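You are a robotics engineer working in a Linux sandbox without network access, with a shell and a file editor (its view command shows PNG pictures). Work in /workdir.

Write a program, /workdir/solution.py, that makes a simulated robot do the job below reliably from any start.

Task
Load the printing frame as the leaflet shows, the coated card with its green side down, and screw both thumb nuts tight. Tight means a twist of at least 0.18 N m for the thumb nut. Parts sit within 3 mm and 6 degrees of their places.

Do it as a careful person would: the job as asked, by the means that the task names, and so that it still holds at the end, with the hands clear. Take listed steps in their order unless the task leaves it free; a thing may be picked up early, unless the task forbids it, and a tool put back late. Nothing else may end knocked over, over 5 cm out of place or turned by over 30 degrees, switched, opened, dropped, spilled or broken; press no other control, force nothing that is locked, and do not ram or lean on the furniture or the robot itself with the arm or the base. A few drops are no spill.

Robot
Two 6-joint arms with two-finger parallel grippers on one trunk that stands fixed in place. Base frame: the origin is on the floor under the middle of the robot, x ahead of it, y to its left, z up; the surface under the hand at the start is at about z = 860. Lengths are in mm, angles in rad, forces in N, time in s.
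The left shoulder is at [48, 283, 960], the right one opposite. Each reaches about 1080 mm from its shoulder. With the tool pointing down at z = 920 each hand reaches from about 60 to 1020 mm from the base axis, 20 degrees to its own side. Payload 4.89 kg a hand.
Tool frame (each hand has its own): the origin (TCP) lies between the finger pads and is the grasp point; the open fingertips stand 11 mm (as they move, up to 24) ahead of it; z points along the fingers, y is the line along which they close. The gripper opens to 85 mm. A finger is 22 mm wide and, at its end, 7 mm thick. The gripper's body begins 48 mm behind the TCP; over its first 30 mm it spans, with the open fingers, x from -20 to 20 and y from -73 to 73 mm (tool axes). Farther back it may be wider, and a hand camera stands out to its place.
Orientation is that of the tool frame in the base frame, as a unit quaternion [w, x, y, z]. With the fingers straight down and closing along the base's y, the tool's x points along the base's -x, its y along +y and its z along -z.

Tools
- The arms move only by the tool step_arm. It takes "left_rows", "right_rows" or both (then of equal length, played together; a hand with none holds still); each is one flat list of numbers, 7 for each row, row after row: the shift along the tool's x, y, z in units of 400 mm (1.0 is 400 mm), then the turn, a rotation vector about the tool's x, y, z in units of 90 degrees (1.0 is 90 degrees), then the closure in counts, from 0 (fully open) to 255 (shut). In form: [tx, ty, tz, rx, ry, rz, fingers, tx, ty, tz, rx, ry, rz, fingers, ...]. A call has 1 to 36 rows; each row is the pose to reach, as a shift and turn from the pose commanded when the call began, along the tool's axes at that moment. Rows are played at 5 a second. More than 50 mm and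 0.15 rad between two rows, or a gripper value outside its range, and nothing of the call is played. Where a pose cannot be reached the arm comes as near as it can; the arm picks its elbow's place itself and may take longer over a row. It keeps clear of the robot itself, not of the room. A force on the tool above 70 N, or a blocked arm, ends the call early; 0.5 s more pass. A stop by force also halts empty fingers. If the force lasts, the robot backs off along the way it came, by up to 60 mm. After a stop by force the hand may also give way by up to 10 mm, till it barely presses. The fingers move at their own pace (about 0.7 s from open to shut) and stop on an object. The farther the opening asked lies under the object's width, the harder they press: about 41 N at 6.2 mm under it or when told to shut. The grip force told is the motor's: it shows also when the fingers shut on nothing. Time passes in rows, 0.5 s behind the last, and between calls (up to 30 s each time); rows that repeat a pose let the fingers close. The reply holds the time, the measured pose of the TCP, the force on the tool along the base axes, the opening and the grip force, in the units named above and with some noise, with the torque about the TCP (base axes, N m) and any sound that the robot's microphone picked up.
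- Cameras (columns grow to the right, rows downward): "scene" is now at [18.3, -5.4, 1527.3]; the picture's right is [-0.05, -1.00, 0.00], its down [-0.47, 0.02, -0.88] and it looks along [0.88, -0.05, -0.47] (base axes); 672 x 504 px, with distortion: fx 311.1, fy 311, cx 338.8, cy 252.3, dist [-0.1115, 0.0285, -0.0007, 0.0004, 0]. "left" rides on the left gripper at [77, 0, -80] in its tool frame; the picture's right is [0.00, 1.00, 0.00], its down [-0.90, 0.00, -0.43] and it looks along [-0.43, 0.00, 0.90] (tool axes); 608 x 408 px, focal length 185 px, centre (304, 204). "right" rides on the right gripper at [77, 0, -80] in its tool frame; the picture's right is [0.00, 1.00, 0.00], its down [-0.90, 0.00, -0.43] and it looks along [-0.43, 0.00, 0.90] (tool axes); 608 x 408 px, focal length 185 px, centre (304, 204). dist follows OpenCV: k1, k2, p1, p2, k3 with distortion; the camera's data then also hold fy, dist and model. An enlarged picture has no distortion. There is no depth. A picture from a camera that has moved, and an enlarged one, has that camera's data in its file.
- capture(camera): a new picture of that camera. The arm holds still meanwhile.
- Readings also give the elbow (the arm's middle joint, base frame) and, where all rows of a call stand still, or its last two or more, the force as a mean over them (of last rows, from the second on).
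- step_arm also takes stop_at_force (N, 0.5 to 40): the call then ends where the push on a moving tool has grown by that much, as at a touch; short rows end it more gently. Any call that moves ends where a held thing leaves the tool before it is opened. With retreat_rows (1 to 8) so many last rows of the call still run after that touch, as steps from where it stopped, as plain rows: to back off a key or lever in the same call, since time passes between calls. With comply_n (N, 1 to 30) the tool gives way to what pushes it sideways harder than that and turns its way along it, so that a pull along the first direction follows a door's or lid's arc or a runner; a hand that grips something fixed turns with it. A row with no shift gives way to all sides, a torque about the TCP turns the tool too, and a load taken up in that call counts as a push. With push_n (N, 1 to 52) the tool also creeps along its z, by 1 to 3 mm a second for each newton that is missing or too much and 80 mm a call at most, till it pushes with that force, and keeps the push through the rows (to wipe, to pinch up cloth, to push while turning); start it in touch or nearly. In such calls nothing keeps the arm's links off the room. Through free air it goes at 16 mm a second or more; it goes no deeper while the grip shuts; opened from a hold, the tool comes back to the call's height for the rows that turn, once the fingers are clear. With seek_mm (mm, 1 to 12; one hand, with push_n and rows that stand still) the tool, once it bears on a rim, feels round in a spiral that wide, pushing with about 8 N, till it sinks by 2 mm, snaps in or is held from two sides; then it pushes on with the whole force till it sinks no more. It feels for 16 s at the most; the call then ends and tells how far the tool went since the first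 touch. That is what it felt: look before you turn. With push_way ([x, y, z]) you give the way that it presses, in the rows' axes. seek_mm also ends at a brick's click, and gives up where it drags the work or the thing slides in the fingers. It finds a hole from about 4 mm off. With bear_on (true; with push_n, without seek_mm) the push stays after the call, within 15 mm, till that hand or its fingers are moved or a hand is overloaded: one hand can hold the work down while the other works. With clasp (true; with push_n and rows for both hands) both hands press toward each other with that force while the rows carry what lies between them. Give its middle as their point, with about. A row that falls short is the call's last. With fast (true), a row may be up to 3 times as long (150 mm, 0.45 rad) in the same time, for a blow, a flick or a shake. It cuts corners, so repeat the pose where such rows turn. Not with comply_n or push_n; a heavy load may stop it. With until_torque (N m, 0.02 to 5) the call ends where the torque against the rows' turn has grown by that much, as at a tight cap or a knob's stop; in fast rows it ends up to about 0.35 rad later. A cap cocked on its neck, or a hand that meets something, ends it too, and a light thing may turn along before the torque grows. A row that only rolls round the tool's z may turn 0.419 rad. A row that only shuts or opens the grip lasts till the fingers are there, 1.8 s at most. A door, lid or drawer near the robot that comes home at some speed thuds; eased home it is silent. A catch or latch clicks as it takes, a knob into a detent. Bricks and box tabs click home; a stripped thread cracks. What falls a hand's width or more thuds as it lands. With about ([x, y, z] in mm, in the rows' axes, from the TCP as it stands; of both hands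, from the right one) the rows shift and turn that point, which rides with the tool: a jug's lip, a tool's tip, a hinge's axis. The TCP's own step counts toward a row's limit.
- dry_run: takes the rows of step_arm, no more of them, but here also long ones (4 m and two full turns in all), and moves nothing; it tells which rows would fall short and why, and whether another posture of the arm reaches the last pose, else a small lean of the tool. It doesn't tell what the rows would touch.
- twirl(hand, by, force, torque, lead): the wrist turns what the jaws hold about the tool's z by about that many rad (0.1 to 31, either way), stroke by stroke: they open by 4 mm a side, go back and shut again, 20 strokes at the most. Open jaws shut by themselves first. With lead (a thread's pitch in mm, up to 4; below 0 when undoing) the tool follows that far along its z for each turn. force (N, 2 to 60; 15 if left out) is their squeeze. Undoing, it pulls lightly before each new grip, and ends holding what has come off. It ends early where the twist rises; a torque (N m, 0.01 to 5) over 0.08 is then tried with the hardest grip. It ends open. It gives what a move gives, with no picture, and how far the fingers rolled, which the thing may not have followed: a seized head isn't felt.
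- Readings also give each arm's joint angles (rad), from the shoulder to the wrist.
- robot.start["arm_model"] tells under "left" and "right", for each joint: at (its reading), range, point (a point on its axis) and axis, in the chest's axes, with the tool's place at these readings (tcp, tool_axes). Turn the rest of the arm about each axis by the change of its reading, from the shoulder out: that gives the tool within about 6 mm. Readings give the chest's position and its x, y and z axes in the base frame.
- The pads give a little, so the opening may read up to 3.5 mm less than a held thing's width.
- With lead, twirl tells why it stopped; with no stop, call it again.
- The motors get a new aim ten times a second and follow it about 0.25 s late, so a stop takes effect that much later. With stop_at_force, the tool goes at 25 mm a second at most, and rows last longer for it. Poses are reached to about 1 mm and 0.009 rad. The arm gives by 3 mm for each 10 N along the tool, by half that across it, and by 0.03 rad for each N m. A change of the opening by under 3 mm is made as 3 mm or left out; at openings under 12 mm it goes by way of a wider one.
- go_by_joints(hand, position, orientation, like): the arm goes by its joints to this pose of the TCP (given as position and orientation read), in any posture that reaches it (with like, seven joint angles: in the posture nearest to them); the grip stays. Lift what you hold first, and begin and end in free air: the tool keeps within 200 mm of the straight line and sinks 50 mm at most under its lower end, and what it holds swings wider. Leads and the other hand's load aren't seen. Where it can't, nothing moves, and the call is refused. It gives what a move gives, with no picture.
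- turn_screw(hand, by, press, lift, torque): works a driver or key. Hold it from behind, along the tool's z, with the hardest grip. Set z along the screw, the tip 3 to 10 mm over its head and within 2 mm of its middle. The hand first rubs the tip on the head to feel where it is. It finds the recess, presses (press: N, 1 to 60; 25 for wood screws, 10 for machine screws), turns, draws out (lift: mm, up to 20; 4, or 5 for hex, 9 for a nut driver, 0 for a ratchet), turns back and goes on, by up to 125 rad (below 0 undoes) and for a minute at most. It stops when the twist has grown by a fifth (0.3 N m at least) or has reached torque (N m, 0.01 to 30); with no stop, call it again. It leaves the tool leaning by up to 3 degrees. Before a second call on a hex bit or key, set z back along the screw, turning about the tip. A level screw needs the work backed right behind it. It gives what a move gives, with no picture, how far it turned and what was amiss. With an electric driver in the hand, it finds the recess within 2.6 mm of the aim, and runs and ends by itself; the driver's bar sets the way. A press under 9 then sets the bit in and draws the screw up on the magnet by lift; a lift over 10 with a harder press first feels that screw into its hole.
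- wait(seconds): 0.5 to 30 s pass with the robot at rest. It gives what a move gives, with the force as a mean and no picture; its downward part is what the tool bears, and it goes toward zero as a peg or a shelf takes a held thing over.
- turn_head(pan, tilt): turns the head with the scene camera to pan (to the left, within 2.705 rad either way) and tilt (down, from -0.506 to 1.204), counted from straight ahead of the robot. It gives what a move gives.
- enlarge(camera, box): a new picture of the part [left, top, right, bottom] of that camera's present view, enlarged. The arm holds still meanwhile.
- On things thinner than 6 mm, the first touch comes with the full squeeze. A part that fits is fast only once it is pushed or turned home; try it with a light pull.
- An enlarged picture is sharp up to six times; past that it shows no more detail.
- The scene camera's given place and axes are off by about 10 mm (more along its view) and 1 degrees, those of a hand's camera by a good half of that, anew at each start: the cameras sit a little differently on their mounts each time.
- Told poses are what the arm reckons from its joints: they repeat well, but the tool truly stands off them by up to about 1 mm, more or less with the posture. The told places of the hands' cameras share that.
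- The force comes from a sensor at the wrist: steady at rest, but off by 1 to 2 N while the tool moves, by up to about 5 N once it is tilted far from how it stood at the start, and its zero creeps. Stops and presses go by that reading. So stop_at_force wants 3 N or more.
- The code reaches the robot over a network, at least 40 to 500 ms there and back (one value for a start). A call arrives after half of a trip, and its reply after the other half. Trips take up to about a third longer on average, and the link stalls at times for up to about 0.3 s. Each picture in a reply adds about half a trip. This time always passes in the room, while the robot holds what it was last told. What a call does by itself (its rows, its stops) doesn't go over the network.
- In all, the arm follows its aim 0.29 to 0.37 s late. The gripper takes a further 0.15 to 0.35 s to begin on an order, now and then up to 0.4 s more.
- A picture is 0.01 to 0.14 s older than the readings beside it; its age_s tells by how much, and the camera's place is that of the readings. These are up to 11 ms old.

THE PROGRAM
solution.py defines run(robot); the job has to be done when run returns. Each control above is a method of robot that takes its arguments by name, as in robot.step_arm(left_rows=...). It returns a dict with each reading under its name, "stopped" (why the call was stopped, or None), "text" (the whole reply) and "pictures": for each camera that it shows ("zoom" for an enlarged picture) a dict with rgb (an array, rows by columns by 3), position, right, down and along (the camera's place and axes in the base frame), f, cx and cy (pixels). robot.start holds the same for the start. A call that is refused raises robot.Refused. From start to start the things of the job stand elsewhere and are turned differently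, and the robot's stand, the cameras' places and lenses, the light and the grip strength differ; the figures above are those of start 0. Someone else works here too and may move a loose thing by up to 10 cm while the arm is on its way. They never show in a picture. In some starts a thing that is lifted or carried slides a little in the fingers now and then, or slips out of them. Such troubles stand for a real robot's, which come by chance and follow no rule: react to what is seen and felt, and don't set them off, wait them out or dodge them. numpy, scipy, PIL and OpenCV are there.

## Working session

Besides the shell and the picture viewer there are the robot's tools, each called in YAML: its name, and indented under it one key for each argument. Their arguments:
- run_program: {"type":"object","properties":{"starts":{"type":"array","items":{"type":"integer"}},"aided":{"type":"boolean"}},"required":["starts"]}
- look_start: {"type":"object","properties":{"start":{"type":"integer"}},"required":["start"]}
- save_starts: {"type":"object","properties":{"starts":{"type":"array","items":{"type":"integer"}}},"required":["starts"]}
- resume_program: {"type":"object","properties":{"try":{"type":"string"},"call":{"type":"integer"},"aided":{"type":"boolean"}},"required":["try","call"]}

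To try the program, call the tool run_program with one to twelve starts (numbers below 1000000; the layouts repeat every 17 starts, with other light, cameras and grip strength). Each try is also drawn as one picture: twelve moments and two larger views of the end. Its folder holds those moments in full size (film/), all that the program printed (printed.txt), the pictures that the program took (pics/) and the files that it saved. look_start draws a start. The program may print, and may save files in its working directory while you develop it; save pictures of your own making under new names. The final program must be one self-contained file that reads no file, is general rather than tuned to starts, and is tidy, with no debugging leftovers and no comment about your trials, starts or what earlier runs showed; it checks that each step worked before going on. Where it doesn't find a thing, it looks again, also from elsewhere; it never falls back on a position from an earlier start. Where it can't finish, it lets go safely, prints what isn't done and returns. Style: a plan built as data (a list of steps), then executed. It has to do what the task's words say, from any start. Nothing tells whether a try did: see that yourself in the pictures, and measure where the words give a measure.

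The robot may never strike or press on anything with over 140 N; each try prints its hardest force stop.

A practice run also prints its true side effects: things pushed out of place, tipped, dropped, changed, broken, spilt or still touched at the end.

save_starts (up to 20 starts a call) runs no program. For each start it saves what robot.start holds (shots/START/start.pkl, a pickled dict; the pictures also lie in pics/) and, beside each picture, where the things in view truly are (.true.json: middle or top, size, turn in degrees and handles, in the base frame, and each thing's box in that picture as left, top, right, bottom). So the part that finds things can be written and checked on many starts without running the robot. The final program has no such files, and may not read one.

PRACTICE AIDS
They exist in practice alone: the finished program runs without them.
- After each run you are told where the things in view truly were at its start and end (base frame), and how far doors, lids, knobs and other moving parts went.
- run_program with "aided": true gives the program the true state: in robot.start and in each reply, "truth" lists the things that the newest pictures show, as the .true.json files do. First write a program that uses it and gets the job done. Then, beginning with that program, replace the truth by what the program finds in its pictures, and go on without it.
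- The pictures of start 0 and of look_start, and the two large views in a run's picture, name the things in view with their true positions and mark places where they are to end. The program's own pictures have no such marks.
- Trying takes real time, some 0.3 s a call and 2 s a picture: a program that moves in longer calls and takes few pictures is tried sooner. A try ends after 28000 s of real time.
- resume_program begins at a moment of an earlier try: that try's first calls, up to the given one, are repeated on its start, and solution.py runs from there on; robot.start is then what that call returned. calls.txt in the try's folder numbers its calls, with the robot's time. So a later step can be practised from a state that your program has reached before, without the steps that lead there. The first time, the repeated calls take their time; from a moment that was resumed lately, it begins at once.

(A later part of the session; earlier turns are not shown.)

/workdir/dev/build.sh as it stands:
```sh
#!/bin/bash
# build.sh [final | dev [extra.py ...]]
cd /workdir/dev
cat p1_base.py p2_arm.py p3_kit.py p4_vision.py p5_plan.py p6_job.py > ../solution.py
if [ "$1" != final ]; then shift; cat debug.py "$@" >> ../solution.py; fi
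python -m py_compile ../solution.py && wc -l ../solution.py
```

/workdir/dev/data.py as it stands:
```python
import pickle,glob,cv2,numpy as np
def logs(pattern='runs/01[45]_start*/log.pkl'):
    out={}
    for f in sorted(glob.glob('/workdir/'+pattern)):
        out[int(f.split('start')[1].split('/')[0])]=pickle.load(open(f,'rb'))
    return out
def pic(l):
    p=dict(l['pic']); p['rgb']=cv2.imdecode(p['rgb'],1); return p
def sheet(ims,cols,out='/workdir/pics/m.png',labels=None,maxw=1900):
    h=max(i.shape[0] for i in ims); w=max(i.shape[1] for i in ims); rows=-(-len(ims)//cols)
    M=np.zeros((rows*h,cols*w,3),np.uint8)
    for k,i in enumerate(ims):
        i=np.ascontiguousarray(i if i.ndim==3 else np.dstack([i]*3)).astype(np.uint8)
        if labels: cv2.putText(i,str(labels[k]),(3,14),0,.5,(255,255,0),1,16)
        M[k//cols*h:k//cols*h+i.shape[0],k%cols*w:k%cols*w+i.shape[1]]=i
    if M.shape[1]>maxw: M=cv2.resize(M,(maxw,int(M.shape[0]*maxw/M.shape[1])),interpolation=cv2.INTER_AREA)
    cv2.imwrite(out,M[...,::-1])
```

```bash
cd /workdir/dev; head -c 29000 p6_job.py
```

```text
# ---------------------------------------------------------------- the job

BENCH_HEIGHT = 860.0
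CARRY_HEIGHT, TRANSIT_HEIGHT = BENCH_HEIGHT + 60, BENCH_HEIGHT + 125
SIDES = ((90, 15), (0, -25), (-90, 15), (0, 15))
LOOKOUTS = ((760, 170), (720, -20), (520, 150), (700, 420))
ATTEMPTS, DRAG_FORCE = 12, 5.0
PROOF, WEAK_PROOF = 0.72, 0.55
SWEEP = 120
# The torque (N m) asked of each stroke in turn: less as they go on, for fingers that slip on the nut.
TORQUES = [0.28] * 16 + [0.25] * 8 + [0.22] * 8 + [0.2] * 4


class Hand(Arm):
    """An arm with its camera and the part that it holds."""

    def __init__(self, robot, name, readings):
        super().__init__(robot, name, readings)
        self.lens = robot.start["pictures"][name]
        self.mount = inverse(self.tool) @ camera_pose(self.lens)
        self.correction, self.bench_tone = np.eye(4), 0.0
        self.load = self.hold = None

    @property
    def boxes(self):
        return carried(self.tool, hand_boxes(self.width))

    def look(self, part=None, at=None, border=12.0):
        """A picture of all that the camera sees, or enlarged about a part."""
        size = np.array(self.lens["rgb"].shape[1::-1])
        middle = half = size / 2
        if part:
            points = corners([(at @ place, extent + border) for place, extent in part.body])
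            pixels = View(self.lens, self.tool @ self.mount @ self.correction).project(points).clip(0, size)
            half = size / 2 * max(*(np.ptp(pixels, axis=0) / size), 1 / 7)
            middle = np.clip((pixels.min(axis=0) + pixels.max(axis=0)) / 2, half, size - half)
        reply = self.robot.enlarge(camera=self.name, box=[round(n) for n in (*(middle - half), *(middle + half))])
        self.readings.update(reply)
        picture = reply["pictures"]["zoom"]
        return View(picture, camera_pose(picture) @ self.correction, self.bench_tone, self.boxes)

    def raised(self, tool, height=CARRY_HEIGHT):
        """A tool pose, lifted till the fingers and their load are over a height."""
        solids = hand_boxes(self.width) + (carried(self.hold, self.load.body) if self.load else [])
        return self.within_reach(shift(z=max(height - corners(carried(tool, solids))[:, 2].min(), 0)) @ tool)

    def travel(self, target, **options):
        """Rise, cross over and come down onto the target."""
        distance = np.linalg.norm((target - self.tool)[:2, 3])
        height = CARRY_HEIGHT if self.load or distance < 200 else TRANSIT_HEIGHT
        self.go(self.raised(self.tool, height), self.raised(target, height), target,
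                step=30 if self.load else 40, **options)

    def park(self):
        rest = shift(430, 390 * self.side, 1120) @ pointing_down(0)
        if gap(self.tool, rest)[0] > 20:
            self.travel(rest, opening=FULL_OPENING, within=10)

    def grasp(self, part, grip, way):
        """Come in along a way till the fingers are round the part or on what it lies on, and close them."""
        width, target = part.size[0], part.pose @ grip.tool
        advance = closing_advance(width) * target[:3, 2]
        self.go(pose(advance - (14 + part.size[2]) * way) @ target, opening=width + GRIP_ROOM, within=1.0)
        touched = self.feel(pose(advance) @ target, step=3)
        if (target[:3, 3] + advance - self.tool[:3, 3]) @ way > grip.spare + 3:
            raise Trouble(f"the fingers met something over the {part.name}")
        self.move(pose(0.5 * touched * way - advance) @ self.tool)
        self.fingers(width - part.squeeze)
        if not self.holds(width):
            raise Trouble(f"the fingers missed the {part.name}")
        self.load, self.hold = part, inverse(self.tool) @ part.pose
        self.hold[1, 3] = 0

    def stroke(self, stud, lean):
        """Tool poses that turn a nut clockwise about its stud, leaning toward the shoulder."""
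        tips = pose(stud[:3, 3]) @ shift(z=12 + 0.5 * PAD_HALF * np.sin(np.radians(lean)))
        return [shift(z=yaw / 360 * PITCH) @ tips @ pointing_down(self.heading(stud[:3, 3]) + yaw, -lean)
                @ shift(z=-fingertip_lead(26)) for yaw in np.linspace(SWEEP / 2, -SWEEP / 2, 35)]

    def release(self, way=Z):
        """Open a little and draw back along a way."""
        self.fingers(min(self.width + GRIP_ROOM, FULL_OPENING))
        self.load = None
        self.go(self.within_reach(pose(45 * way) @ self.tool), step=20)


class Job:
    """The steps of the job, each of which checks its own result."""

    def __init__(self, robot):
        readings = dict(robot.start)
        self.hands = [Hand(robot, name, readings) for name in ("left", "right")]
        self.bench = Bench()
        self.strokes = {}

    def use(self, hand):
        """Give a hand the bench to itself."""
        self.hands.sort(key=lambda other: other is not hand)
        self.hands[1].park()
        return hand

    def hand_near(self, point):
        """The hand at work, unless the point lies well to the other's side."""
        return self.use(self.hands[0] if point[1] * self.hands[0].side > -110 else self.hands[1])

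    # ------------------------------------------------------------ looking

    def view_from(self, hand, point, side, height=70):
        """Bring the camera near a point, from one of several sides."""
        yaw, lean = SIDES[side % len(SIDES)]
        if self.bench.frame.pose is not None:
            board, half = self.bench.frame.pose @ BOARD[0], BOARD[1]
            point = apply(board, np.clip(apply(inverse(board), point), (-400, 50 - half[1], 10), (*(half[:2] - 50), 25)))
        tool = pose(point + height * Z) @ pointing_down(yaw * hand.side, lean)
        hand.travel(hand.within_reach(tool), opening=FULL_OPENING)

    def calibrate(self, hand, part, at):
        """Learn how the camera sits on the hand by looking at a plate from all sides."""
        views, sightings = [], []
        for side in range(len(SIDES)):
            self.view_from(hand, at[:3, 3], side)
            views.append(hand.look(part, at, 22))
            sightings.append(locate(views[-1], part, at, 25)[0])
        correction, _, error = mount_correction(views, sightings, part)
        if error > 0.5:
            raise Trouble(f"the views of the {part.name} do not agree")
        hand.correction = hand.correction @ correction

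    def candidates(self, view, part, margin=np.inf):
        """Places in a wide view that have the part's colour and size, within a margin of the board, best first."""
        yaw = 0 if part.pose is None else yaw_of(part.pose)
        level = shift(*view.eye[:2], BENCH_HEIGHT + (26 if part is self.bench.frame else 15)) @ turn(Z, yaw)
        swing = 0 if isinstance(part, Nut) else 90
        found = [item for colours, _ in part.faces for item in spot(view, part, colours, level, (300, 300), swing)]
        found = [at for _, at in sorted(found, key=lambda item: -item[0])]
        if self.bench.frame.pose is not None:
            found = [at for at in found if self.bench.beyond_board(at[:3, 3]) < margin]
        if isinstance(part, Nut):
            others = [nut.pose for nut in self.bench.nuts if nut is not part and nut.pose is not None]
            found = [at for at in found if all(gap(at, other)[0] > 22 for other in others)]
        return found[:3]

    def recognise(self, hand, view, part, margin, proof=PROOF):
        """Enlarge the likely places of a wide view until one of them is the part."""
        for guess in self.candidates(view, part, margin):
            guess = self.bench.settled(part, guess)
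            try:
                if isinstance(part, Nut):
                    sighting = self.sight_nut(hand, part, guess, 20)
                    at, error, _ = guess_nut([sighting], part, guess[:3, 3])
                    if error > 0.3 / proof or abs(at - guess)[2, 3] > 18 / proof:
                        continue
                    part.pose = fit_nut([sighting], part, guess, (30, 30, 1, 0.1, 0.1))[0]
                else:
                    self.measure(hand, part, guess, 20, proof)
                return True
            except Trouble:
                pass
        return False

    def lookout(self, hand, x=760, y=170):
        self.use(hand).travel(shift(x, y * hand.side, BENCH_HEIGHT + 200) @ pointing_down(0, -15), opening=FULL_OPENING)
        return hand.look()

    def search(self, part, nearby=False):
        """Look for a part about where it was last, then over the whole bench."""
        for proof in (PROOF, WEAK_PROOF):
            if part.pose is not None and (nearby or proof < PROOF):
                hand = self.hand_near(part.pose[:3, 3])
                for side in range(3):
                    self.view_from(hand, part.pose[:3, 3], side, 130)
                    if self.recognise(hand, hand.look(), part, 90, proof):
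                        return
            for hand, (x, y) in product(list(self.hands), LOOKOUTS):
                if self.recognise(hand, self.lookout(hand, x, y), part, 250, proof):
                    return
        raise Trouble(f"the {part.name} is nowhere to be seen")

    def sight_nut(self, hand, nut, guess, border):
        return nut_marks(hand.look(nut, guess, border), guess[:3, 3], self.bench.bodies(nut), self.bench.brass_things(nut))

    def measure_nut(self, hand, nut, guess, slack):
        at, error = fit_nut([self.sight_nut(hand, nut, guess, 12)], nut, guess, slack)
        if error > 0.7:
            raise Trouble(f"the {nut.name} does not lie as it did")
        nut.pose = at

    def measure(self, hand, part, guess, reach=8.0, proof=PROOF):
        """Update a part's pose from one enlarged picture.  proof: the share of its outline that must fit."""
        if isinstance(part, Nut):
            return self.measure_nut(hand, part, guess, (reach / 5,) * 3 + (reach / 160,) * 2)
        view = hand.look(part, guess, reach + 4)
        others = self.bench.bodies(part) + self.hands[1].boxes
        if part is self.bench.frame:
            slack = (reach, reach, reach, 0.004, 0.004, reach / 200)
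            at, support = fit_edges([view], part, levelled(guess), slack, others, WIDE_REACHES[reach <= 8:])
        else:
            at, support = locate(view, part, guess, reach, others, any(each.load is part for each in self.hands))
        if support < proof:
            raise Trouble(f"the outline of the {part.name} does not fit")
        if part is self.bench.frame:
            self.bench.move_frame(levelled(at))
        else:
            part.pose = at

    def study_nut(self, hand, nut, first_side):
        """Look at a loose nut from several sides until it is clear how it lies."""
        sightings = []
        for side in range(first_side, first_side + len(SIDES)):
            self.view_from(hand, nut.pose[:3, 3], side)
            sightings.append(self.sight_nut(hand, nut, nut.pose, 16))
            if len(sightings) > 1:
                at, error, rival = guess_nut(sightings, nut, nut.pose[:3, 3])
                if error < 0.4 and rival > 1.25 * error or error < 0.5 and len(sightings) == len(SIDES):
                    nut.pose = at
                    return
        raise Trouble(f"it is unclear how the {nut.name} lies")

    def check_frame(self, hand):
        self.measure(hand, self.bench.frame, self.bench.frame.pose, 4, WEAK_PROOF)

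    def find(self, part):
        """Measure a part from close by, and the frame if it is near; search for what has gone."""
        for side in range(len(SIDES)):
            missing = part
            try:
                if part.pose is None:
                    self.search(part)
                hand = self.hand_near(part.pose[:3, 3])
                self.view_from(hand, part.pose[:3, 3], side)
                if self.bench.is_near_frame(part.pose):
                    missing = self.bench.frame
                    self.check_frame(hand)
                    missing = part
                if isinstance(part, Nut):
                    return self.study_nut(hand, part, side)
                return self.measure(hand, part, part.pose, 12, PROOF if side < 2 else WEAK_PROOF)
            except Trouble as trouble:
                print(f"Looking again: {trouble}.")
                self.search(missing, nearby=side % 2 == 0)
        raise Trouble(f"the {part.name} cannot be made out")

    def survey(self):
        """Set up each hand's camera and find the frame and the parts."""
        bench = self.bench
        for hand in list(self.hands):
            for attempt in range(3):
                view = self.lookout(hand, 760 - 50 * attempt)
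                _, rgb, seen = view.plan_view(shift(700, 0, BENCH_HEIGHT), 250, 400, 5)
                hand.bench_tone = view.bench_tone = np.median(tones(rgb[seen]), axis=0)
                plates = [(part, at) for part in map(bench.part, ("coated card", "felt pad", "pressure back"))
                          for at in self.candidates(view, part)[:1]]
                plates.sort(key=lambda plate: np.linalg.norm(plate[1][:3, 3] - view.eye))
                try:
                    if plates:
                        self.calibrate(hand, *plates[attempt % len(plates)])
                        break
                except Trouble as trouble:
                    print(f"Looking again: {trouble}.")
            else:
                raise Trouble(f"the {hand.name} camera found no plate to be set up on")
            view = self.lookout(hand)
            for part in [bench.frame] + bench.parts:
                if part.pose is None or part.pose[1, 3] * hand.side > 0 and not isinstance(part, Nut):
                    self.recognise(hand, view, part, 60, WEAK_PROOF if part is bench.frame else PROOF)
        for part in [bench.frame] + bench.parts:
            if part.pose is None:
                self.search(part)
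            if type(part) is Part:
                bench.note_rails(part)

    # ------------------------------------------------------------ moving parts

    def drag(self, part):
        """Press on a part that cannot be gripped and slide it to a flat, open place."""
        way, top = self.bench.way_to_flat(part), part.pose[:3, 3] + part.size[2] / 2 * Z
        hand = self.hand_near(top)
        for lean in range(0, 31, 5):
            tool = pose(top) @ pointing_down(hand.heading(top), -lean) @ shift(z=-fingertip_lead(0))
            if hand.reaches(tool, pose(way) @ tool):
                break
        hand.travel(shift(z=20) @ tool, opening=0, within=1.0)
        if not hand.feel(shift(z=-6) @ tool):
            raise Trouble(f"the fingers did not find the {part.name}")
        hand.move(pose(way) @ hand.tool, step=4, push_n=DRAG_FORCE, push_way=list(-tool[2, :3]))
        hand.move(shift(z=40) @ hand.tool, step=20)
        part.pose = self.bench.settled(part, pose(way) @ part.pose)

    def pick_up(self, part, hand, grip):
        self.use(hand).travel(hand.within_reach(shift(z=45) @ part.pose @ grip.tool), opening=FULL_OPENING)
        if self.bench.is_near_frame(part.pose):
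            self.check_frame(hand)
        before = part.pose
        self.measure(hand, part, part.pose, 8, WEAK_PROOF)
        if gap(before, part.pose)[0] > 1.5 or gap(before, part.pose)[1] > 3:
            _, grip = self.bench.best_grip(part, [hand])
            hand.travel(hand.within_reach(shift(z=45) @ part.pose @ grip.tool))
        closing = (part.pose @ grip.tool)[:3, 1]
        hand.grasp(part, grip, unit(closing[2] * closing - Z))
        return hand

    def check_hold(self, hand):
        """Measure how the part sits in the fingers; where the picture does not tell, the last measure stands."""
        part = hand.load
        if not hand.holds(part.size[0]):
            raise Trouble(f"the {part.name} has left the fingers")
        for reach, proof in ((8, PROOF), (25, PROOF), (8, WEAK_PROOF)):
            try:
                self.measure(hand, part, hand.tool @ hand.hold, reach, proof)
                hand.hold = inverse(hand.tool) @ part.pose
                return
            except Trouble as trouble:
                print(f"Looking again: {trouble}.")

    def goal_for(self, hand, aim=None):
        """Where the part in the hand is to go; an earlier aim is kept while it can be."""
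        part, bench = hand.load, self.bench
        goals = bench.goals(part)
        kept = [goal for goal in goals if aim and max(gap(goal.pose, aim.pose)) < 7]
        for choice in (kept, goals):
            _, goal = bench.best_goal(hand, part, inverse(hand.hold), choice, bench.obstacles(part), LEAST_MARGIN)
            if goal:
                return goal
        raise Trouble(f"there is no place for the {part.name}")

    def hand_over(self, giver, goal):
        """Hold the card upright and let the other hand take it from its other face."""
        part, taker = giver.load, self.hands[1]
        giver.travel(goal.pose @ inverse(giver.hold))
        part.pose = giver.tool @ giver.hold
        _, grip = self.bench.best_grip(part, [taker], lambda tool: tool[:3, 2] @ part.pose[:3, 2] < 0
                                       and tool[2, 3] < part.pose[2, 3] + 16)
        taker.travel(part.pose @ shift(z=55) @ grip.tool, opening=FULL_OPENING)
        self.hands.reverse()
        self.measure(taker, part, part.pose, 12, WEAK_PROOF)
        taker.grasp(part, grip, -part.pose[:3, 2])
        giver.release(-giver.tool[:3, 2])
        return self.use(taker)

    def deliver(self, hand):
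        """Bring the part in the hand to its seat, or as far toward it as this grip allows."""
        goal, close = self.goal_for(hand), False
        for _ in range(8):
            if goal.kind == "other hand":
                hand = self.hand_over(hand, goal)
                goal, close = self.goal_for(hand), False
                continue
            above = shift(z=goal.entry + 7) @ goal.pose @ inverse(hand.hold)
            if close:
                hand.go(above, step=15)
            else:
                hand.travel(hand.raised(shift(z=3) @ above))
            self.check_hold(hand)
            if goal.kind == "seat":
                self.check_frame(hand)
            aim, goal = goal, self.goal_for(hand, goal)
            was_close, close = close, max(gap(aim.pose, goal.pose)) < 7
            if was_close and close:
                return self.lower(hand, goal)
        raise Trouble(f"the {hand.load.name} does not stay put in the fingers")

    def lower(self, hand, goal):
        """Feel the part down and let it go; where it stops on the rim of its place, try a little to each side."""
        part, target = hand.load, goal.pose @ inverse(hand.hold)
        for aside in [(0, 0), *circle(0.8, count=6), *circle(1.6, count=8)]:
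            hand.go(shift(*aside, goal.entry + 3) @ target, within=0.6)
            hand.feel(shift(*aside, -1.5) @ target)
            if not hand.holds(part.size[0]):
                raise Trouble(f"the {part.name} has left the fingers")
            if goal.kind != "seat" or hand.tool[2, 3] - target[2, 3] < min(goal.drop + 1, goal.entry - 0.7):
                hand.move(shift(z=0.7) @ hand.tool)
                part.pose = goal.pose
                return hand.release()
            hand.move(shift(z=4) @ hand.tool)
        raise Trouble(f"the {part.name} does not go into its place")

    def let_go(self):
        """Set down whatever is held and draw the hands back."""
        for hand in self.hands:
            if hand.load:
                hand.load.pose = self.bench.settled(hand.load, hand.tool @ hand.hold)
                if hand.holds(hand.load.size[0]):
                    hand.feel(shift(z=BENCH_HEIGHT - hand.tool[2, 3]) @ hand.tool, step=4)
            if hand.tool[2, 3] < TRANSIT_HEIGHT + 30:
                hand.release(Z if hand.tool[2, 2] < -0.6 else -hand.tool[:3, 2])
            hand.load = None

    def put_in_place(self, name):
        part = self.bench.part(name)
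        for _ in range(5):
            self.find(part)
            if self.bench.is_seated(part):
                return
            try:
                hand, grip = self.bench.best_grip(part, self.hands)
            except Trouble:
                self.drag(part)
            else:
                self.deliver(self.pick_up(part, hand, grip))
        raise Trouble(f"the {name} is still not in its place")

    # ------------------------------------------------------------ screwing

    def best_stroke(self, nut):
        """The hand that turns a nut with the least lean, and the poses of its stroke."""
        for lean, hand in product(range(0, 26, 2), self.hands):
            stroke = hand.stroke(self.bench.nearest_stud(nut), lean)
            if hand.reaches(*stroke, spare=8):
                return hand, stroke
        raise Trouble(f"the {nut.name} is out of reach")

    def inspect_nut(self, nut):
        """Make sure that a nut is on its stud and plan its strokes.  Returns the gap under its hub."""
        bench, (hand, stroke) = self.bench, self.best_stroke(nut)
        self.use(hand).travel(hand.within_reach(shift(z=30) @ stroke[0]), opening=FULL_OPENING)
        try:
            self.check_frame(hand)
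            stud = bench.nearest_stud(nut)
            self.measure_nut(hand, nut, stud @ shift(z=nut.pose[2, 3] - stud[2, 3]), (0.1, 0.1, 5, 0.01, 0.01))
        except Trouble as trouble:
            print(f"Looking again: {trouble}.")
            self.strokes.pop(nut, None)
            self.put_in_place(nut.name)
        self.strokes.setdefault(nut, self.best_stroke(nut))
        return nut.pose[2, 3] - bench.frame.pose[2, 3] - nut.seat + FREE_THREAD

    def twist(self, nut, torque, opening, fast=False):
        """Make one stroke on a nut.  Returns how far it turned before it resisted with that torque.

        The next stroke is shifted the way that the nut pulled the hand, so that the board is not dragged.
        """
        (hand, stroke), width = self.strokes.pop(nut), nut.size[0]
        if gap(hand.tool, stroke[0])[0] < 20:
            hand.go(stroke[0], step_angle=20, fast=True, within=1.0)
        else:
            self.use(hand).travel(shift(z=22) @ stroke[0], opening=width + GRIP_ROOM, within=1.0)
            if hand.feel(stroke[0], force=5, step=4):
                raise Trouble(f"the fingers met something at the {nut.name}")
        unloaded = hand.force
        hand.fingers(opening)
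        if not hand.holds(width):
            raise Trouble(f"the fingers missed the {nut.name}")
        first_force = hand.force
        rows = [(tool, opening) for tool in (stroke[4::5] if fast else stroke[1:])]
        stopped = hand.play(rows, until_torque=torque, fast=fast)
        pull, turned = (first_force + hand.force) / 2 - unloaded, gap(stroke[0], hand.tool)[1]
        hand.fingers(width + GRIP_ROOM)
        if stopped and "torque" not in stopped:
            raise Trouble(f"the stroke on the {nut.name} was {stopped}")
        self.strokes[nut] = hand, [shift(*np.clip(ARM_GIVE * pull[:2], -1, 1)) @ tool for tool in stroke]
        return turned if stopped else np.inf

    def run_down(self, name):
        """Turn a nut down until it is just clear of the bar."""
        nut = self.bench.part(name)
        for _ in range(5):
            clear = min(self.inspect_nut(nut), FREE_THREAD)
            if clear < 2.5:
                return
            for _ in range(int((clear - 1) / PITCH * 360 / SWEEP)):
                if self.twist(nut, 0.15, nut.size[0] - SQUEEZE, fast=True) < np.inf:
                    break
        raise Trouble(f"the {nut.name} does not go down its stud")

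    def tighten(self):
        """Tighten the nuts by turns, so that the bar stays level, until neither gives any more."""
        nuts = self.bench.nuts
        for nut in nuts:
            if nut not in self.strokes:
                self.inspect_nut(nut)
        firm = {}
        for torque, nut in zip(TORQUES, cycle(nuts)):
            firm[nut] = self.twist(nut, torque, 0) < 40
            if sum(firm.values()) == len(nuts):
                break
        else:
            raise Trouble("the nuts do not get tight")
        if sum(map(self.inspect_nut, nuts)) > 4:
            raise Trouble("a nut is stuck before it bears on the bar")

    def clear_away(self):
        for hand in self.hands:
            hand.park()


PLAN = [
    ("find the frame and the parts", Job.survey),
    ("lay in the glass pane", Job.put_in_place, "glass pane"),
    ("lay in the negative", Job.put_in_place, "negative"),
    ("lay in the coated card, green side down", Job.put_in_place, "coated card"),
    ("lay in the felt pad", Job.put_in_place, "felt pad"),
    ("lay in the pressure back", Job.put_in_place, "pressure back"),
    ("put the pressure bar over the studs", Job.put_in_place, "pressure bar"),
    ("set the first nut on a stud", Job.put_in_place, "first nut"),
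    ("run the first nut down", Job.run_down, "first nut"),
    ("set the second nut on a stud", Job.put_in_place, "second nut"),
    ("run the second nut down", Job.run_down, "second nut"),
    ("tighten both nuts", Job.tighten),
    ("take the hands clear", Job.clear_away),
]


def run(robot):
    job = Job(robot)

    def succeeds(action, *arguments):
        try:
            action(job, *arguments)
            return True
        except (Trouble, robot.Refused, ValueError) as trouble:
            print(f"Setback: {trouble}.")
            return False

    for index, (description, *step) in enumerate(PLAN):
        for _ in range(ATTEMPTS):
            if succeeds(*step):
                print(f"Done: {description}.")
                break
            succeeds(Job.let_go)
        else:
            succeeds(Job.clear_away)
            print(f"Not done: {'; '.join(entry[0] for entry in PLAN[index:])}.")
            return
```

```bash
cd /workdir/dev; cat debug.py; cat x_drag.py; cat w0.py; cat res.py
```

```text
# ================= DEV ONLY =================
import pickle, time, traceback
np.set_printoptions(precision=1, suppress=True, linewidth=200)
DEV = dict(truth=[], log=[], job=None, n=0, out=open('dev.txt', 'w'))
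NAMES = {'negative': 'fern negative', 'first nut': 'thumb nut', 'second nut': 'thumb nut', 'frame': 'printing frame'}
def note(*a):
    j = DEV['job']
    print(f"{j.hands[0].readings['time']:6.1f} #{DEV['n']}", *a, file=DEV['out'], flush=True)
_print = print
def print(*a, **k):
    if 'file' in k: return _print(*a, **k)
    note('>>', *a)
    if not str(a[0]).startswith(('Done', 'Looking')): _print(f"{DEV['job'].hands[0].readings['time']:.0f}s", str(a[0])[:110])
def true_of(part, at):
    ts = [t for t in DEV['truth'] if t['name'] == NAMES.get(part.name, part.name)]
    return min(ts, key=lambda t: np.linalg.norm(t['centre'] - at[:3, 3])) if ts else None
def told(part):
    at = part.pose
    s = f"{at[:3, 3]} yaw {yaw_of(at):.1f} tilt {angle(at[:3, 2], Z):.1f}"
    t = true_of(part, at)
    if t:
        c = apply(at, [0, 0, -2.75]) if isinstance(part, Nut) else at[:3, 3]
        s += f" | err {c - t['centre']} yaw {(t['yaw'] + 180) % 180 - 90:.0f} tilt {t['tilt']}"
    return s
class Spy:
    def __init__(s, robot): s._r = robot; s.start = robot.start; s.Refused = robot.Refused
    def __getattr__(s, name):
        def call(**k):
            DEV['n'] += 1
            if DEV['job'].hands[0].readings['time'] > LIMIT: raise TimeUp()
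            r = getattr(s._r, name)(**k)
            if r.get('truth') and name != 'step_arm': DEV['truth'] = r['truth']
            if name == 'enlarge':
                h = [h for h in DEV['job'].hands if h.name == k['camera']][0]
                p = dict(r['pictures']['zoom']); p['rgb'] = cv2.imencode('.png', p['rgb'])[1]
                DEV['log'].append(dict(n=DEV['n'], cam=h.name, pic=p, truth=r.get('truth'), tool=h.tool, width=h.width, corr=h.correction, tone=h.bench_tone, ctx=DEV.get('ctx'),
                                       poses={q.name: q.pose for q in DEV['job'].bench.parts + [DEV['job'].bench.frame]}, other=[(o.tool, o.width) for o in DEV['job'].hands if o is not h][0]))
            if name == 'step_arm':
                h = [h for h in DEV['job'].hands if h.name + '_rows' in k][0]; row = np.array(k[h.name + '_rows'][-7:]); before = h.tool
                h.readings.update(r); c = DEV.get('cmd' + h.name, before) @ pose(row[:3] * 400) @ spin(row[3:6] * np.pi / 2)
                if r['stopped']: c = h.tool
                DEV['cmd' + h.name] = c; DEV.setdefault('errs', []).append((h.name, bool(r['stopped']), (h.tool - before)[:3, 3], (h.tool - c)[:3, 3], rotation_vector(h.tool @ inverse(c))))
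            if name == 'step_arm' and 'tw' in DEV: DEV['tw'].append(f"{h.force[:2]}{h.readings[h.name + '_moment'][2] * 100:.0f}")
            if r.get('stopped') and 'stop_at_force' not in k and 'torque' not in r['stopped']: note('   stopped:', r['stopped'][:90])
            for l in r['text'].split('\n'):
                if l.startswith(('sound', 'hear')): note('   ', l[:120])
            return r
        return call
def wrap(cls, name, after=None, before=None):
    f = getattr(cls, name)
    def g(*a, **k):
        if before: before(*a, **k)
        t0 = time.process_time()
        try: r = f(*a, **k)
        except Trouble as e:
            note(f'  {name} FAILED', e); raise
        DEV['dt'] = time.process_time() - t0
        if after: after(r, *a, **k)
        return r
    setattr(cls, name, g)
_fe = fit_edges
def fit_edges(*a, **k):
    r = _fe(*a, **k); DEV.setdefault('sup', []).append(round(float(r[1]), 2)); return r
_fn = fit_nut
def fit_nut(*a, **k):
    r = _fn(*a, **k); DEV.setdefault('sup', []).append(round(float(r[1]), 2)); return r
def _ctx(j, hand, part, guess, reach=8.0, proof=0): DEV['ctx'] = (part.name, guess, reach); DEV['sup'] = []
wrap(Job, 'measure', lambda r, j, hand, part, *a: note(f'  {hand.name[0]} sees {part.name}', told(part), DEV['sup']), _ctx)
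wrap(Job, 'study_nut', lambda r, j, hand, nut, *a: note(f'  {hand.name[0]} studied {nut.name}', told(nut), sorted(DEV['sup'][-14:])), lambda j, hand, nut, *a: _ctx(j, hand, nut, nut.pose))
wrap(Job, 'calibrate', lambda r, j, hand, part, at: note('calibrated', hand.name, part.name, hand.correction[:3, 3], np.degrees(rotation_vector(hand.correction))))
def _g(part, grip):
    t = part.pose @ grip.tool; return f"off {apply(grip.tool, [0, 0, fingertip_lead(part.size[0])])} toolz {t[:3, 2] * 10} cam {t[:3, 0] * 10}"
wrap(Bench, 'best_grip', lambda r, b, part, *a: note('grip', r[0].name, _g(part, r[1]), f"({DEV['dt']:.1f}s)"))
wrap(Job, 'goal_for', lambda r, j, hand, *a: note('  goal', r.kind, r.pose[:3, 3], f"{yaw_of(r.pose):.0f} hold", hand.hold[:3, 3]))
wrap(Hand, 'grasp', lambda r, h, part, grip, way: note('  grasped', h.width, h.readings[h.name + '_grasp_force'], 'short by', (h.tool - part.pose @ grip.tool)[:3, 3]))
wrap(Arm, 'feel', lambda r, h, target, **k: note('  feel', r, 'left', (h.tool - target)[:3, 3], 'F', h.force))
wrap(Job, 'inspect_nut', lambda r, j, nut: note('  inspect', j.hands[0].name, nut.name, f'lean {angle(j.strokes[nut][1][0][:3, 2], -Z):.0f} clear {r:.2f}', told(nut), DEV['sup'][-1]))
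wrap(Job, 'twist', lambda r, j, nut, torque, *a, **k: note('  twist', j.hands[0].name[0], nut.name, torque, f'{r:.0f}', *DEV.pop('tw')[-4:]), lambda *a, **k: DEV.update(tw=[]))
wrap(Job, 'sight_nut', None, lambda j, hand, nut, guess, b: DEV.update(ctx=(nut.name, guess, b)))
wrap(Job, 'recognise', lambda r, j, hand, view, part, *a: isinstance(part, Nut) and note('  recognise', part.name, r and told(part), min(DEV['sup'][-15:] or [9])))
wrap(Job, 'search', None, lambda j, part, **k: note('search', part.name))
wrap(Bench, 'way_to_flat', lambda r, b, part: note('drag', part.name, r, f"({DEV['dt']:.1f}s)"))
class TimeUp(BaseException): pass
LIMIT = 1900
_init = Job.__init__
def _i(s, robot): DEV['job'] = s; _init(s, robot)
Job.__init__ = _i
def save_state(tag):
    j = DEV['job']
    DEV.setdefault('states', []).append(dict(n=DEV['n'], tag=tag, parts={p.name: (p.pose, p.home) for p in j.bench.parts + [j.bench.frame]}, hands=[(h.name, h.correction, h.bench_tone) for h in j.hands]))
def _step(f, tag):
    def g(*a):
        note('==', tag); save_state(tag); f(*a)
    return g
PLAN = [(d, _step(f, d), *a) for d, f, *a in PLAN]
_run = run
def run(robot):
    global PLAN
    if 'RESUME' in globals():
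        st = [s for s in pickle.loads(RESUME[0]) if s['tag'].startswith(RESUME[1])][0]
        def restore(j):
            for p in j.bench.parts + [j.bench.frame]: p.pose, p.home = st['parts'][p.name]
            j.hands.sort(key=lambda h: h.name != st['hands'][0][0])
            for h, (_, c, t) in zip(j.hands, st['hands']): h.correction, h.bench_tone, h.opening = c, t, h.width
        PLAN = [('restore', restore)] + PLAN[[s[0].startswith(RESUME[-1]) for s in PLAN].index(True):]
        if 'pictures' not in robot.start or 'left' not in robot.start['pictures'] or 'right' not in robot.start['pictures']:
            robot.start['pictures'] = {n: robot.capture(camera=n)['pictures'][n] for n in ('left', 'right')}
    try: _run(Spy(robot))
    except TimeUp: _print('DEV TIME LIMIT')
    except Exception: _print(traceback.format_exc()[-1500:]); note(traceback.format_exc())
    finally:
        pickle.dump(DEV['log'], open('log.pkl', 'wb')); pickle.dump(DEV.get('states'), open('states.pkl', 'wb')); pickle.dump(DEV.get('errs'), open('errs.pkl', 'wb'))
        _print('end', DEV['job'].hands[0].readings['time'], 'calls', DEV['n'], 'cpu', round(time.process_time()))

LIMIT = 700
def scenario(job, name, places):
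    b = job.bench; part = b.part(name)
    for place in places + [None]:
        for _ in range(5):
            try:
                job.find(part)
                try: hand, grip = b.best_grip(part, job.hands)
                except Trouble:
                    job.drag(part); continue
                job.pick_up(part, hand, grip)
                hand.go(hand.raised(hand.tool), step=20); job.check_hold(hand)
                break
            except Trouble as e:
                print('Setback', e); job.let_go()
        else: _print('GAVE UP', name); return
        x, y, z, yaw = place or (-95, 0, 0, 0)
        at = b.frame.pose @ shift(x, y, z) @ turn(Z, yaw) @ (OVER if part.pose[2, 2] < 0 else np.eye(4))
        if part.pose[:3, 1] @ at[:3, 1] < 0: at = at @ HALF_TURN
        note('== drop at', place)
        hand.travel(at @ inverse(hand.hold)); part.pose = b.settled(part, at); hand.release()
CASES = {4: ('negative', [(-120, 30, -5, 0), (-230, 100, -12, 20), (-173, 130, 0, 0), (-75, 150, 5, 10), (-60, 20, 25, 0)]),
         5: ('coated card', [(-173, 100, 0, 0), (-120, 130, 15, 30), (-50, 0, 25, 0), (-75, 215, 15, -20), (-150, 40, 10, 40)]),
         6: ('glass pane', [(-20, 130, 0, 0), (-180, 60, 0, 10), (15, 20, 28, 12), (0, 90, 30, 0), (30, 200, 10, 0)])}
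import os
PLAN = [PLAN[0], ('test', lambda job: scenario(job, *CASES[4 + int(round(sum(job.hands[0].robot.start['head pan, tilt'] + job.hands[0].robot.start['left_position']) * 10)) % 3]))]
import pickle,glob,sys,time
from data import pic,sheet
for f in ('p1_base','p2_arm','p3_kit','p4_vision','p5_plan','p6_job'): exec(open(f'/workdir/dev/{f}.py').read())
np.set_printoptions(precision=2,suppress=True,linewidth=200)
NAMES = {'negative': 'fern negative', 'first nut': 'thumb nut', 'second nut': 'thumb nut', 'frame': 'printing frame'}
def load(run): return {l['n']:l for l in pickle.load(open(glob.glob(f'/workdir/runs/{run}*/log.pkl')[0],'rb'))}
def mk(l):
    p=pic(l); return View(p,camera_pose(p)@l['corr'],l['tone'],carried(l['tool'],hand_boxes(l['width'])))
def bench_of(l):
    b=Bench()
    for p in b.parts+[b.frame]: p.pose=l['poses'][p.name]
    return b
def part_of(b,name): return b.frame if name=='frame' else b.part(name)
def others_of(l,b,p): return b.bodies(p)+carried(l['other'][0],hand_boxes(l['other'][1]))
def true_of(l,name,at):
    ts=[t for t in l['truth'] or [] if t['name']==NAMES.get(name,name)]
    return min(ts,key=lambda t:np.linalg.norm(t['centre']-at[:3,3])) if ts else None
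def draw(v,items,gain=1):
    im=np.clip(v.rgb*gain,0,255).astype(np.uint8).copy()
    for part,at in items:
        if isinstance(part,Nut):
            for r,z in list(part.RINGS[[0,3,4]])+[(3.2,4.75)]:
                c=v.project(apply(at,np.c_[circle(r,count=40),np.full(40,z)])); cv2.polylines(im,[(c*16).round().astype(np.int32)],True,(0,255,255),1,16,4)
        else:
            for u in v.project(apply(at,part.edges[:,0])):
                if np.abs(u).max()<5000: cv2.circle(im,tuple(int(x) for x in (u*16).round()),8,(0,255,255),-1,16,4)
    return im
def show(run,ns,cols=3,overlay=True,**k):
    L=load(run); keys=sorted(L); ims=[]
    for n in ns:
        l=L[n]; b=bench_of(l); items=[]
        if l['ctx'] and overlay:
            name=l['ctx'][0]; nxt=L[keys[min(keys.index(n)+1,len(keys)-1)]]['poses'][name]
            items=[(part_of(b,name),nxt if nxt is not None else l['ctx'][1])]
        ims.append(draw(mk(l),items))
    sheet(ims,cols,labels=ns,**k)
if __name__=='__main__' and sys.argv[0].endswith('w0.py'): show(sys.argv[1],[int(x) for x in sys.argv[2:]])
import sys,glob,pickle
b=open(glob.glob(f'/workdir/runs/{sys.argv[1]}*/states.pkl')[0],'rb').read()
print([(s['n'],s['tag'][:22]) for s in pickle.loads(b) if s['tag'].startswith(sys.argv[2])])
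open('/tmp/res.py','w').write(f"RESUME=({b!r},{', '.join(map(repr,sys.argv[2:]))})\n")
```

```bash
cd /workdir/dev; ./build.sh dev x_drag.py
```

```text
1579 ../solution.py
```

run_program:
  starts: [4,6,5]
  aided: true

```text
start 4: the program ran to its end; ended at 239 s after 122 calls; force stops 0; side effects: none; picture: runs/020_start4/film.png
truly, at the start (base frame, mm): glass pane middle [835.0, 275.0, 879.0], turned -90.0 degrees; fern negative middle [730.0, 160.0, 879.0], turned -90.0 degrees; coated card middle [730.0, 275.0, 879.0], turned -90.0 degrees; felt pad middle [730.0, -235.0, 879.0], turned -90.0 degrees; pressure back middle [730.0, -115.0, 881.0], turned -90.0 degrees; pressure bar middle [840.0, -140.0, 880.0], turned -90.0 degrees; thumb nut middle [898.0, -193.0, 875.0], turned 3.0 degrees; thumb nut middle [695.0, -30.0, 875.0], turned 2.0 degrees; printing frame parts board middle [780.0, 20.0, 869.0], turned -90.0 degrees; yellow t-shirt middle [742.0, 470.0, 892.0], its own corners (two of the hem, then the upper outer ends) [[686.0, 432.0, 861.0], [726.0, 453.0, 861.0], [822.0, 422.0, 865.0], [703.0, 561.0, 861.0]], the middle of its top edge [818.0, 517.0, 869.0], 23% lying open; printing frame middle [825.0, 30.0, 887.0], turned -90.0 degrees
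truly, at the end (base frame, mm): glass pane middle [835.0, 275.0, 879.0], turned -90.0 degrees; fern negative middle [705.0, 59.0, 869.0], turned -90.0 degrees; coated card middle [730.0, 275.0, 879.0], turned -90.0 degrees; felt pad middle [730.0, -235.0, 879.0], turned -90.0 degrees; pressure back middle [730.0, -115.0, 881.0], turned -90.0 degrees; pressure bar middle [840.0, -140.0, 880.0], turned -90.0 degrees; thumb nut middle [898.0, -193.0, 875.0], turned 3.0 degrees; thumb nut middle [695.0, -30.0, 875.0], turned 2.0 degrees; printing frame parts board middle [780.0, 20.0, 869.0], turned -90.0 degrees; printing frame middle [825.0, 30.0, 888.0], turned -90.0 degrees; painting bench top left drawer middle [777.0, 180.0, 730.0], slid to 0.0 (shut 0.0, open 601.0); printing frame leaflet middle [1061.0, 31.0, 993.0], turned -85.0 degrees; painting bench bottom left drawer middle [777.0, 180.0, 612.0], slid to 0.0 (shut 0.0, open 601.0); blue fern tea towel middle [561.0, -664.0, 880.0], its own corners [[445.0, -751.0, 863.0], [589.0, -709.0, 861.0], [690.0, -633.0, 874.0], [495.0, -630.0, 861.0]], 30% lying open; airbrush colour cup middle [880.0, 410.0, 876.0], turned 90.0 degrees; ultrasonic run key middle [971.0, 358.0, 890.0], slid to -0.0 (shut 0.0, open 4.0)
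truly, parts that move: ultrasonic run key slides from 0 (shut) to 4 (open) mm: -0 at the start, -0 to -0 on the way, -0 at the end; painting bench top left drawer slides from 0 (shut) to 601 (open) mm: 0 at the start, 0 to 0 on the way, 0 at the end; painting bench top right drawer slides from 0 (shut) to 601 (open) mm: 0 at the start, 0 to 0 on the way, 0 at the end; painting bench bottom right drawer slides from 0 (shut) to 601 (open) mm: 0 at the start, 0 to 0 on the way, 0 at the end; painting bench bottom left drawer slides from 0 (shut) to 601 (open) mm: 0 at the start, 0 to 0 on the way, 0 at the end
129s Setback
155s Setback
181s Setback
209s Setback
235s Setback
GAVE UP negative
end 239.2 calls 122 cpu 23

start 6: the program ran to its end; ended at 237 s after 106 calls; force stops 0; side effects: none; picture: runs/020_start6/film.png
truly, at the start (base frame, mm): glass pane middle [835.0, 275.0, 879.0], turned -90.0 degrees; fern negative middle [730.0, 160.0, 879.0], turned -90.0 degrees; coated card middle [730.0, 275.0, 879.0], turned -90.0 degrees; felt pad middle [730.0, -235.0, 879.0], turned -90.0 degrees; pressure back middle [730.0, -115.0, 881.0], turned -90.0 degrees; pressure bar middle [840.0, -140.0, 880.0], turned -90.0 degrees; thumb nut middle [892.0, -288.0, 875.0], turned -83.0 degrees; thumb nut middle [880.0, -223.0, 875.0], turned -14.0 degrees; yellow t-shirt middle [742.0, 470.0, 892.0], its own corners (two of the hem, then the upper outer ends) [[686.0, 432.0, 861.0], [726.0, 453.0, 861.0], [822.0, 422.0, 865.0], [703.0, 561.0, 861.0]], the middle of its top edge [818.0, 517.0, 869.0], 23% lying open; printing frame parts board middle [780.0, 20.0, 869.0], turned -90.0 degrees; paint rag middle [756.0, -408.0, 861.0], its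 own corners [[836.0, -480.0, 861.0], [828.0, -332.0, 863.0], [681.0, -338.0, 863.0], [689.0, -485.0, 862.0]], 100% lying open
truly, at the end (base frame, mm): glass pane middle [835.0, 275.0, 879.0], turned -90.0 degrees; fern negative middle [730.0, 160.0, 879.0], turned -90.0 degrees; coated card middle [649.0, 132.0, 867.0], turned -89.0 degrees; felt pad middle [730.0, -235.0, 879.0], turned -90.0 degrees; pressure back middle [730.0, -115.0, 881.0], turned -90.0 degrees; pressure bar middle [840.0, -140.0, 880.0], turned -90.0 degrees; thumb nut middle [892.0, -288.0, 875.0], turned -83.0 degrees; thumb nut middle [880.0, -223.0, 875.0], turned -14.0 degrees; printing frame parts board middle [780.0, 20.0, 869.0], turned -90.0 degrees; printing frame middle [825.0, 30.0, 888.0], turned -90.0 degrees; painting bench top left drawer middle [777.0, 180.0, 730.0], slid to 0.0 (shut 0.0, open 601.0); painting bench bottom left drawer middle [777.0, 180.0, 612.0], slid to 0.0 (shut 0.0, open 601.0); yellow t-shirt middle [742.0, 470.0, 892.0], its own corners (two of the hem, then the upper outer ends) [[686.0, 432.0, 861.0], [726.0, 453.0, 861.0], [822.0, 422.0, 865.0], [703.0, 561.0, 861.0]], the middle of its top edge [818.0, 517.0, 869.0], 23% lying open; blue fern tea towel middle [561.0, -664.0, 880.0], its own corners [[445.0, -751.0, 863.0], [589.0, -709.0, 861.0], [690.0, -633.0, 874.0], [495.0, -630.0, 861.0]], 30% lying open; airbrush colour cup middle [880.0, 410.0, 876.0], turned 90.0 degrees; paint rag middle [756.0, -408.0, 861.0], its own corners [[836.0, -480.0, 861.0], [828.0, -332.0, 863.0], [681.0, -338.0, 863.0], [689.0, -485.0, 862.0]], 100% lying open
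truly, parts that move: ultrasonic run key slides from 0 (shut) to 4 (open) mm: -0 at the start, -0 to -0 on the way, -0 at the end; painting bench top left drawer slides from 0 (shut) to 601 (open) mm: 0 at the start, 0 to 0 on the way, 0 at the end; painting bench top right drawer slides from 0 (shut) to 601 (open) mm: 0 at the start, 0 to 0 on the way, 0 at the end; painting bench bottom right drawer slides from 0 (shut) to 601 (open) mm: 0 at the start, 0 to 0 on the way, 0 at the end; painting bench bottom left drawer slides from 0 (shut) to 601 (open) mm: 0 at the start, 0 to 0 on the way, 0 at the end
160s Setback
214s Setback
GAVE UP coated card
end 236.6 calls 106 cpu 47

start 5: the program ran to its end; ended at 292 s after 122 calls; force stops 0; side effects: none; picture: runs/020_start5/film.png
truly, at the start (base frame, mm): glass pane middle [835.0, 275.0, 879.0], turned -90.0 degrees; fern negative middle [730.0, 160.0, 879.0], turned -90.0 degrees; coated card middle [730.0, 275.0, 879.0], turned -90.0 degrees; felt pad middle [730.0, -235.0, 879.0], turned -90.0 degrees; pressure back middle [730.0, -115.0, 881.0], turned -90.0 degrees; pressure bar middle [840.0, -140.0, 880.0], turned -90.0 degrees; thumb nut middle [826.0, -273.0, 875.0], turned 86.0 degrees; thumb nut middle [915.0, -112.0, 867.0], turned 105.0 degrees
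truly, at the end (base frame, mm): glass pane middle [618.0, 88.0, 861.0], turned -85.0 degrees; fern negative middle [730.0, 160.0, 879.0], turned -90.0 degrees; coated card middle [730.0, 275.0, 879.0], turned -90.0 degrees; felt pad middle [730.0, -235.0, 879.0], turned -90.0 degrees; pressure back middle [730.0, -115.0, 881.0], turned -90.0 degrees; pressure bar middle [840.0, -140.0, 880.0], turned -90.0 degrees; thumb nut middle [826.0, -273.0, 875.0], turned 86.0 degrees; thumb nut middle [915.0, -112.0, 867.0], turned 105.0 degrees; printing frame parts board middle [780.0, 20.0, 869.0], turned -90.0 degrees; printing frame middle [825.0, 30.0, 888.0], turned -90.0 degrees; painting bench top left drawer middle [777.0, 180.0, 730.0], slid to 0.0 (shut 0.0, open 601.0); painting bench bottom left drawer middle [777.0, 180.0, 612.0], slid to 0.0 (shut 0.0, open 601.0); blue fern tea towel middle [561.0, -664.0, 880.0], its own corners [[445.0, -751.0, 863.0], [589.0, -709.0, 861.0], [690.0, -633.0, 874.0], [495.0, -630.0, 861.0]], 30% lying open; yellow t-shirt middle [742.0, 470.0, 892.0], its own corners (two of the hem, then the upper outer ends) [[686.0, 432.0, 861.0], [726.0, 453.0, 861.0], [822.0, 422.0, 865.0], [703.0, 561.0, 861.0]], the middle of its top edge [818.0, 517.0, 869.0], 23% lying open; paint rag middle [756.0, -408.0, 861.0], its own corners [[836.0, -480.0, 861.0], [828.0, -332.0, 863.0], [681.0, -338.0, 863.0], [689.0, -485.0, 862.0]], 100% lying open; airbrush colour cup middle [880.0, 410.0, 876.0], turned 90.0 degrees
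truly, parts that move: ultrasonic run key slides from 0 (shut) to 4 (open) mm: -0 at the start, -0 to -0 on the way, -0 at the end; painting bench top left drawer slides from 0 (shut) to 601 (open) mm: 0 at the start, 0 to 0 on the way, 0 at the end; painting bench top right drawer slides from 0 (shut) to 601 (open) mm: 0 at the start, 0 to 0 on the way, 0 at the end; painting bench bottom right drawer slides from 0 (shut) to 601 (open) mm: 0 at the start, 0 to 0 on the way, 0 at the end; painting bench bottom left drawer slides from 0 (shut) to 601 (open) mm: 0 at the start, 0 to 0 on the way, 0 at the end
200s Setback
230s Setback
260s Setback
288s Setback
GAVE UP glass pane
end 292.1 calls 122 cpu 31
```

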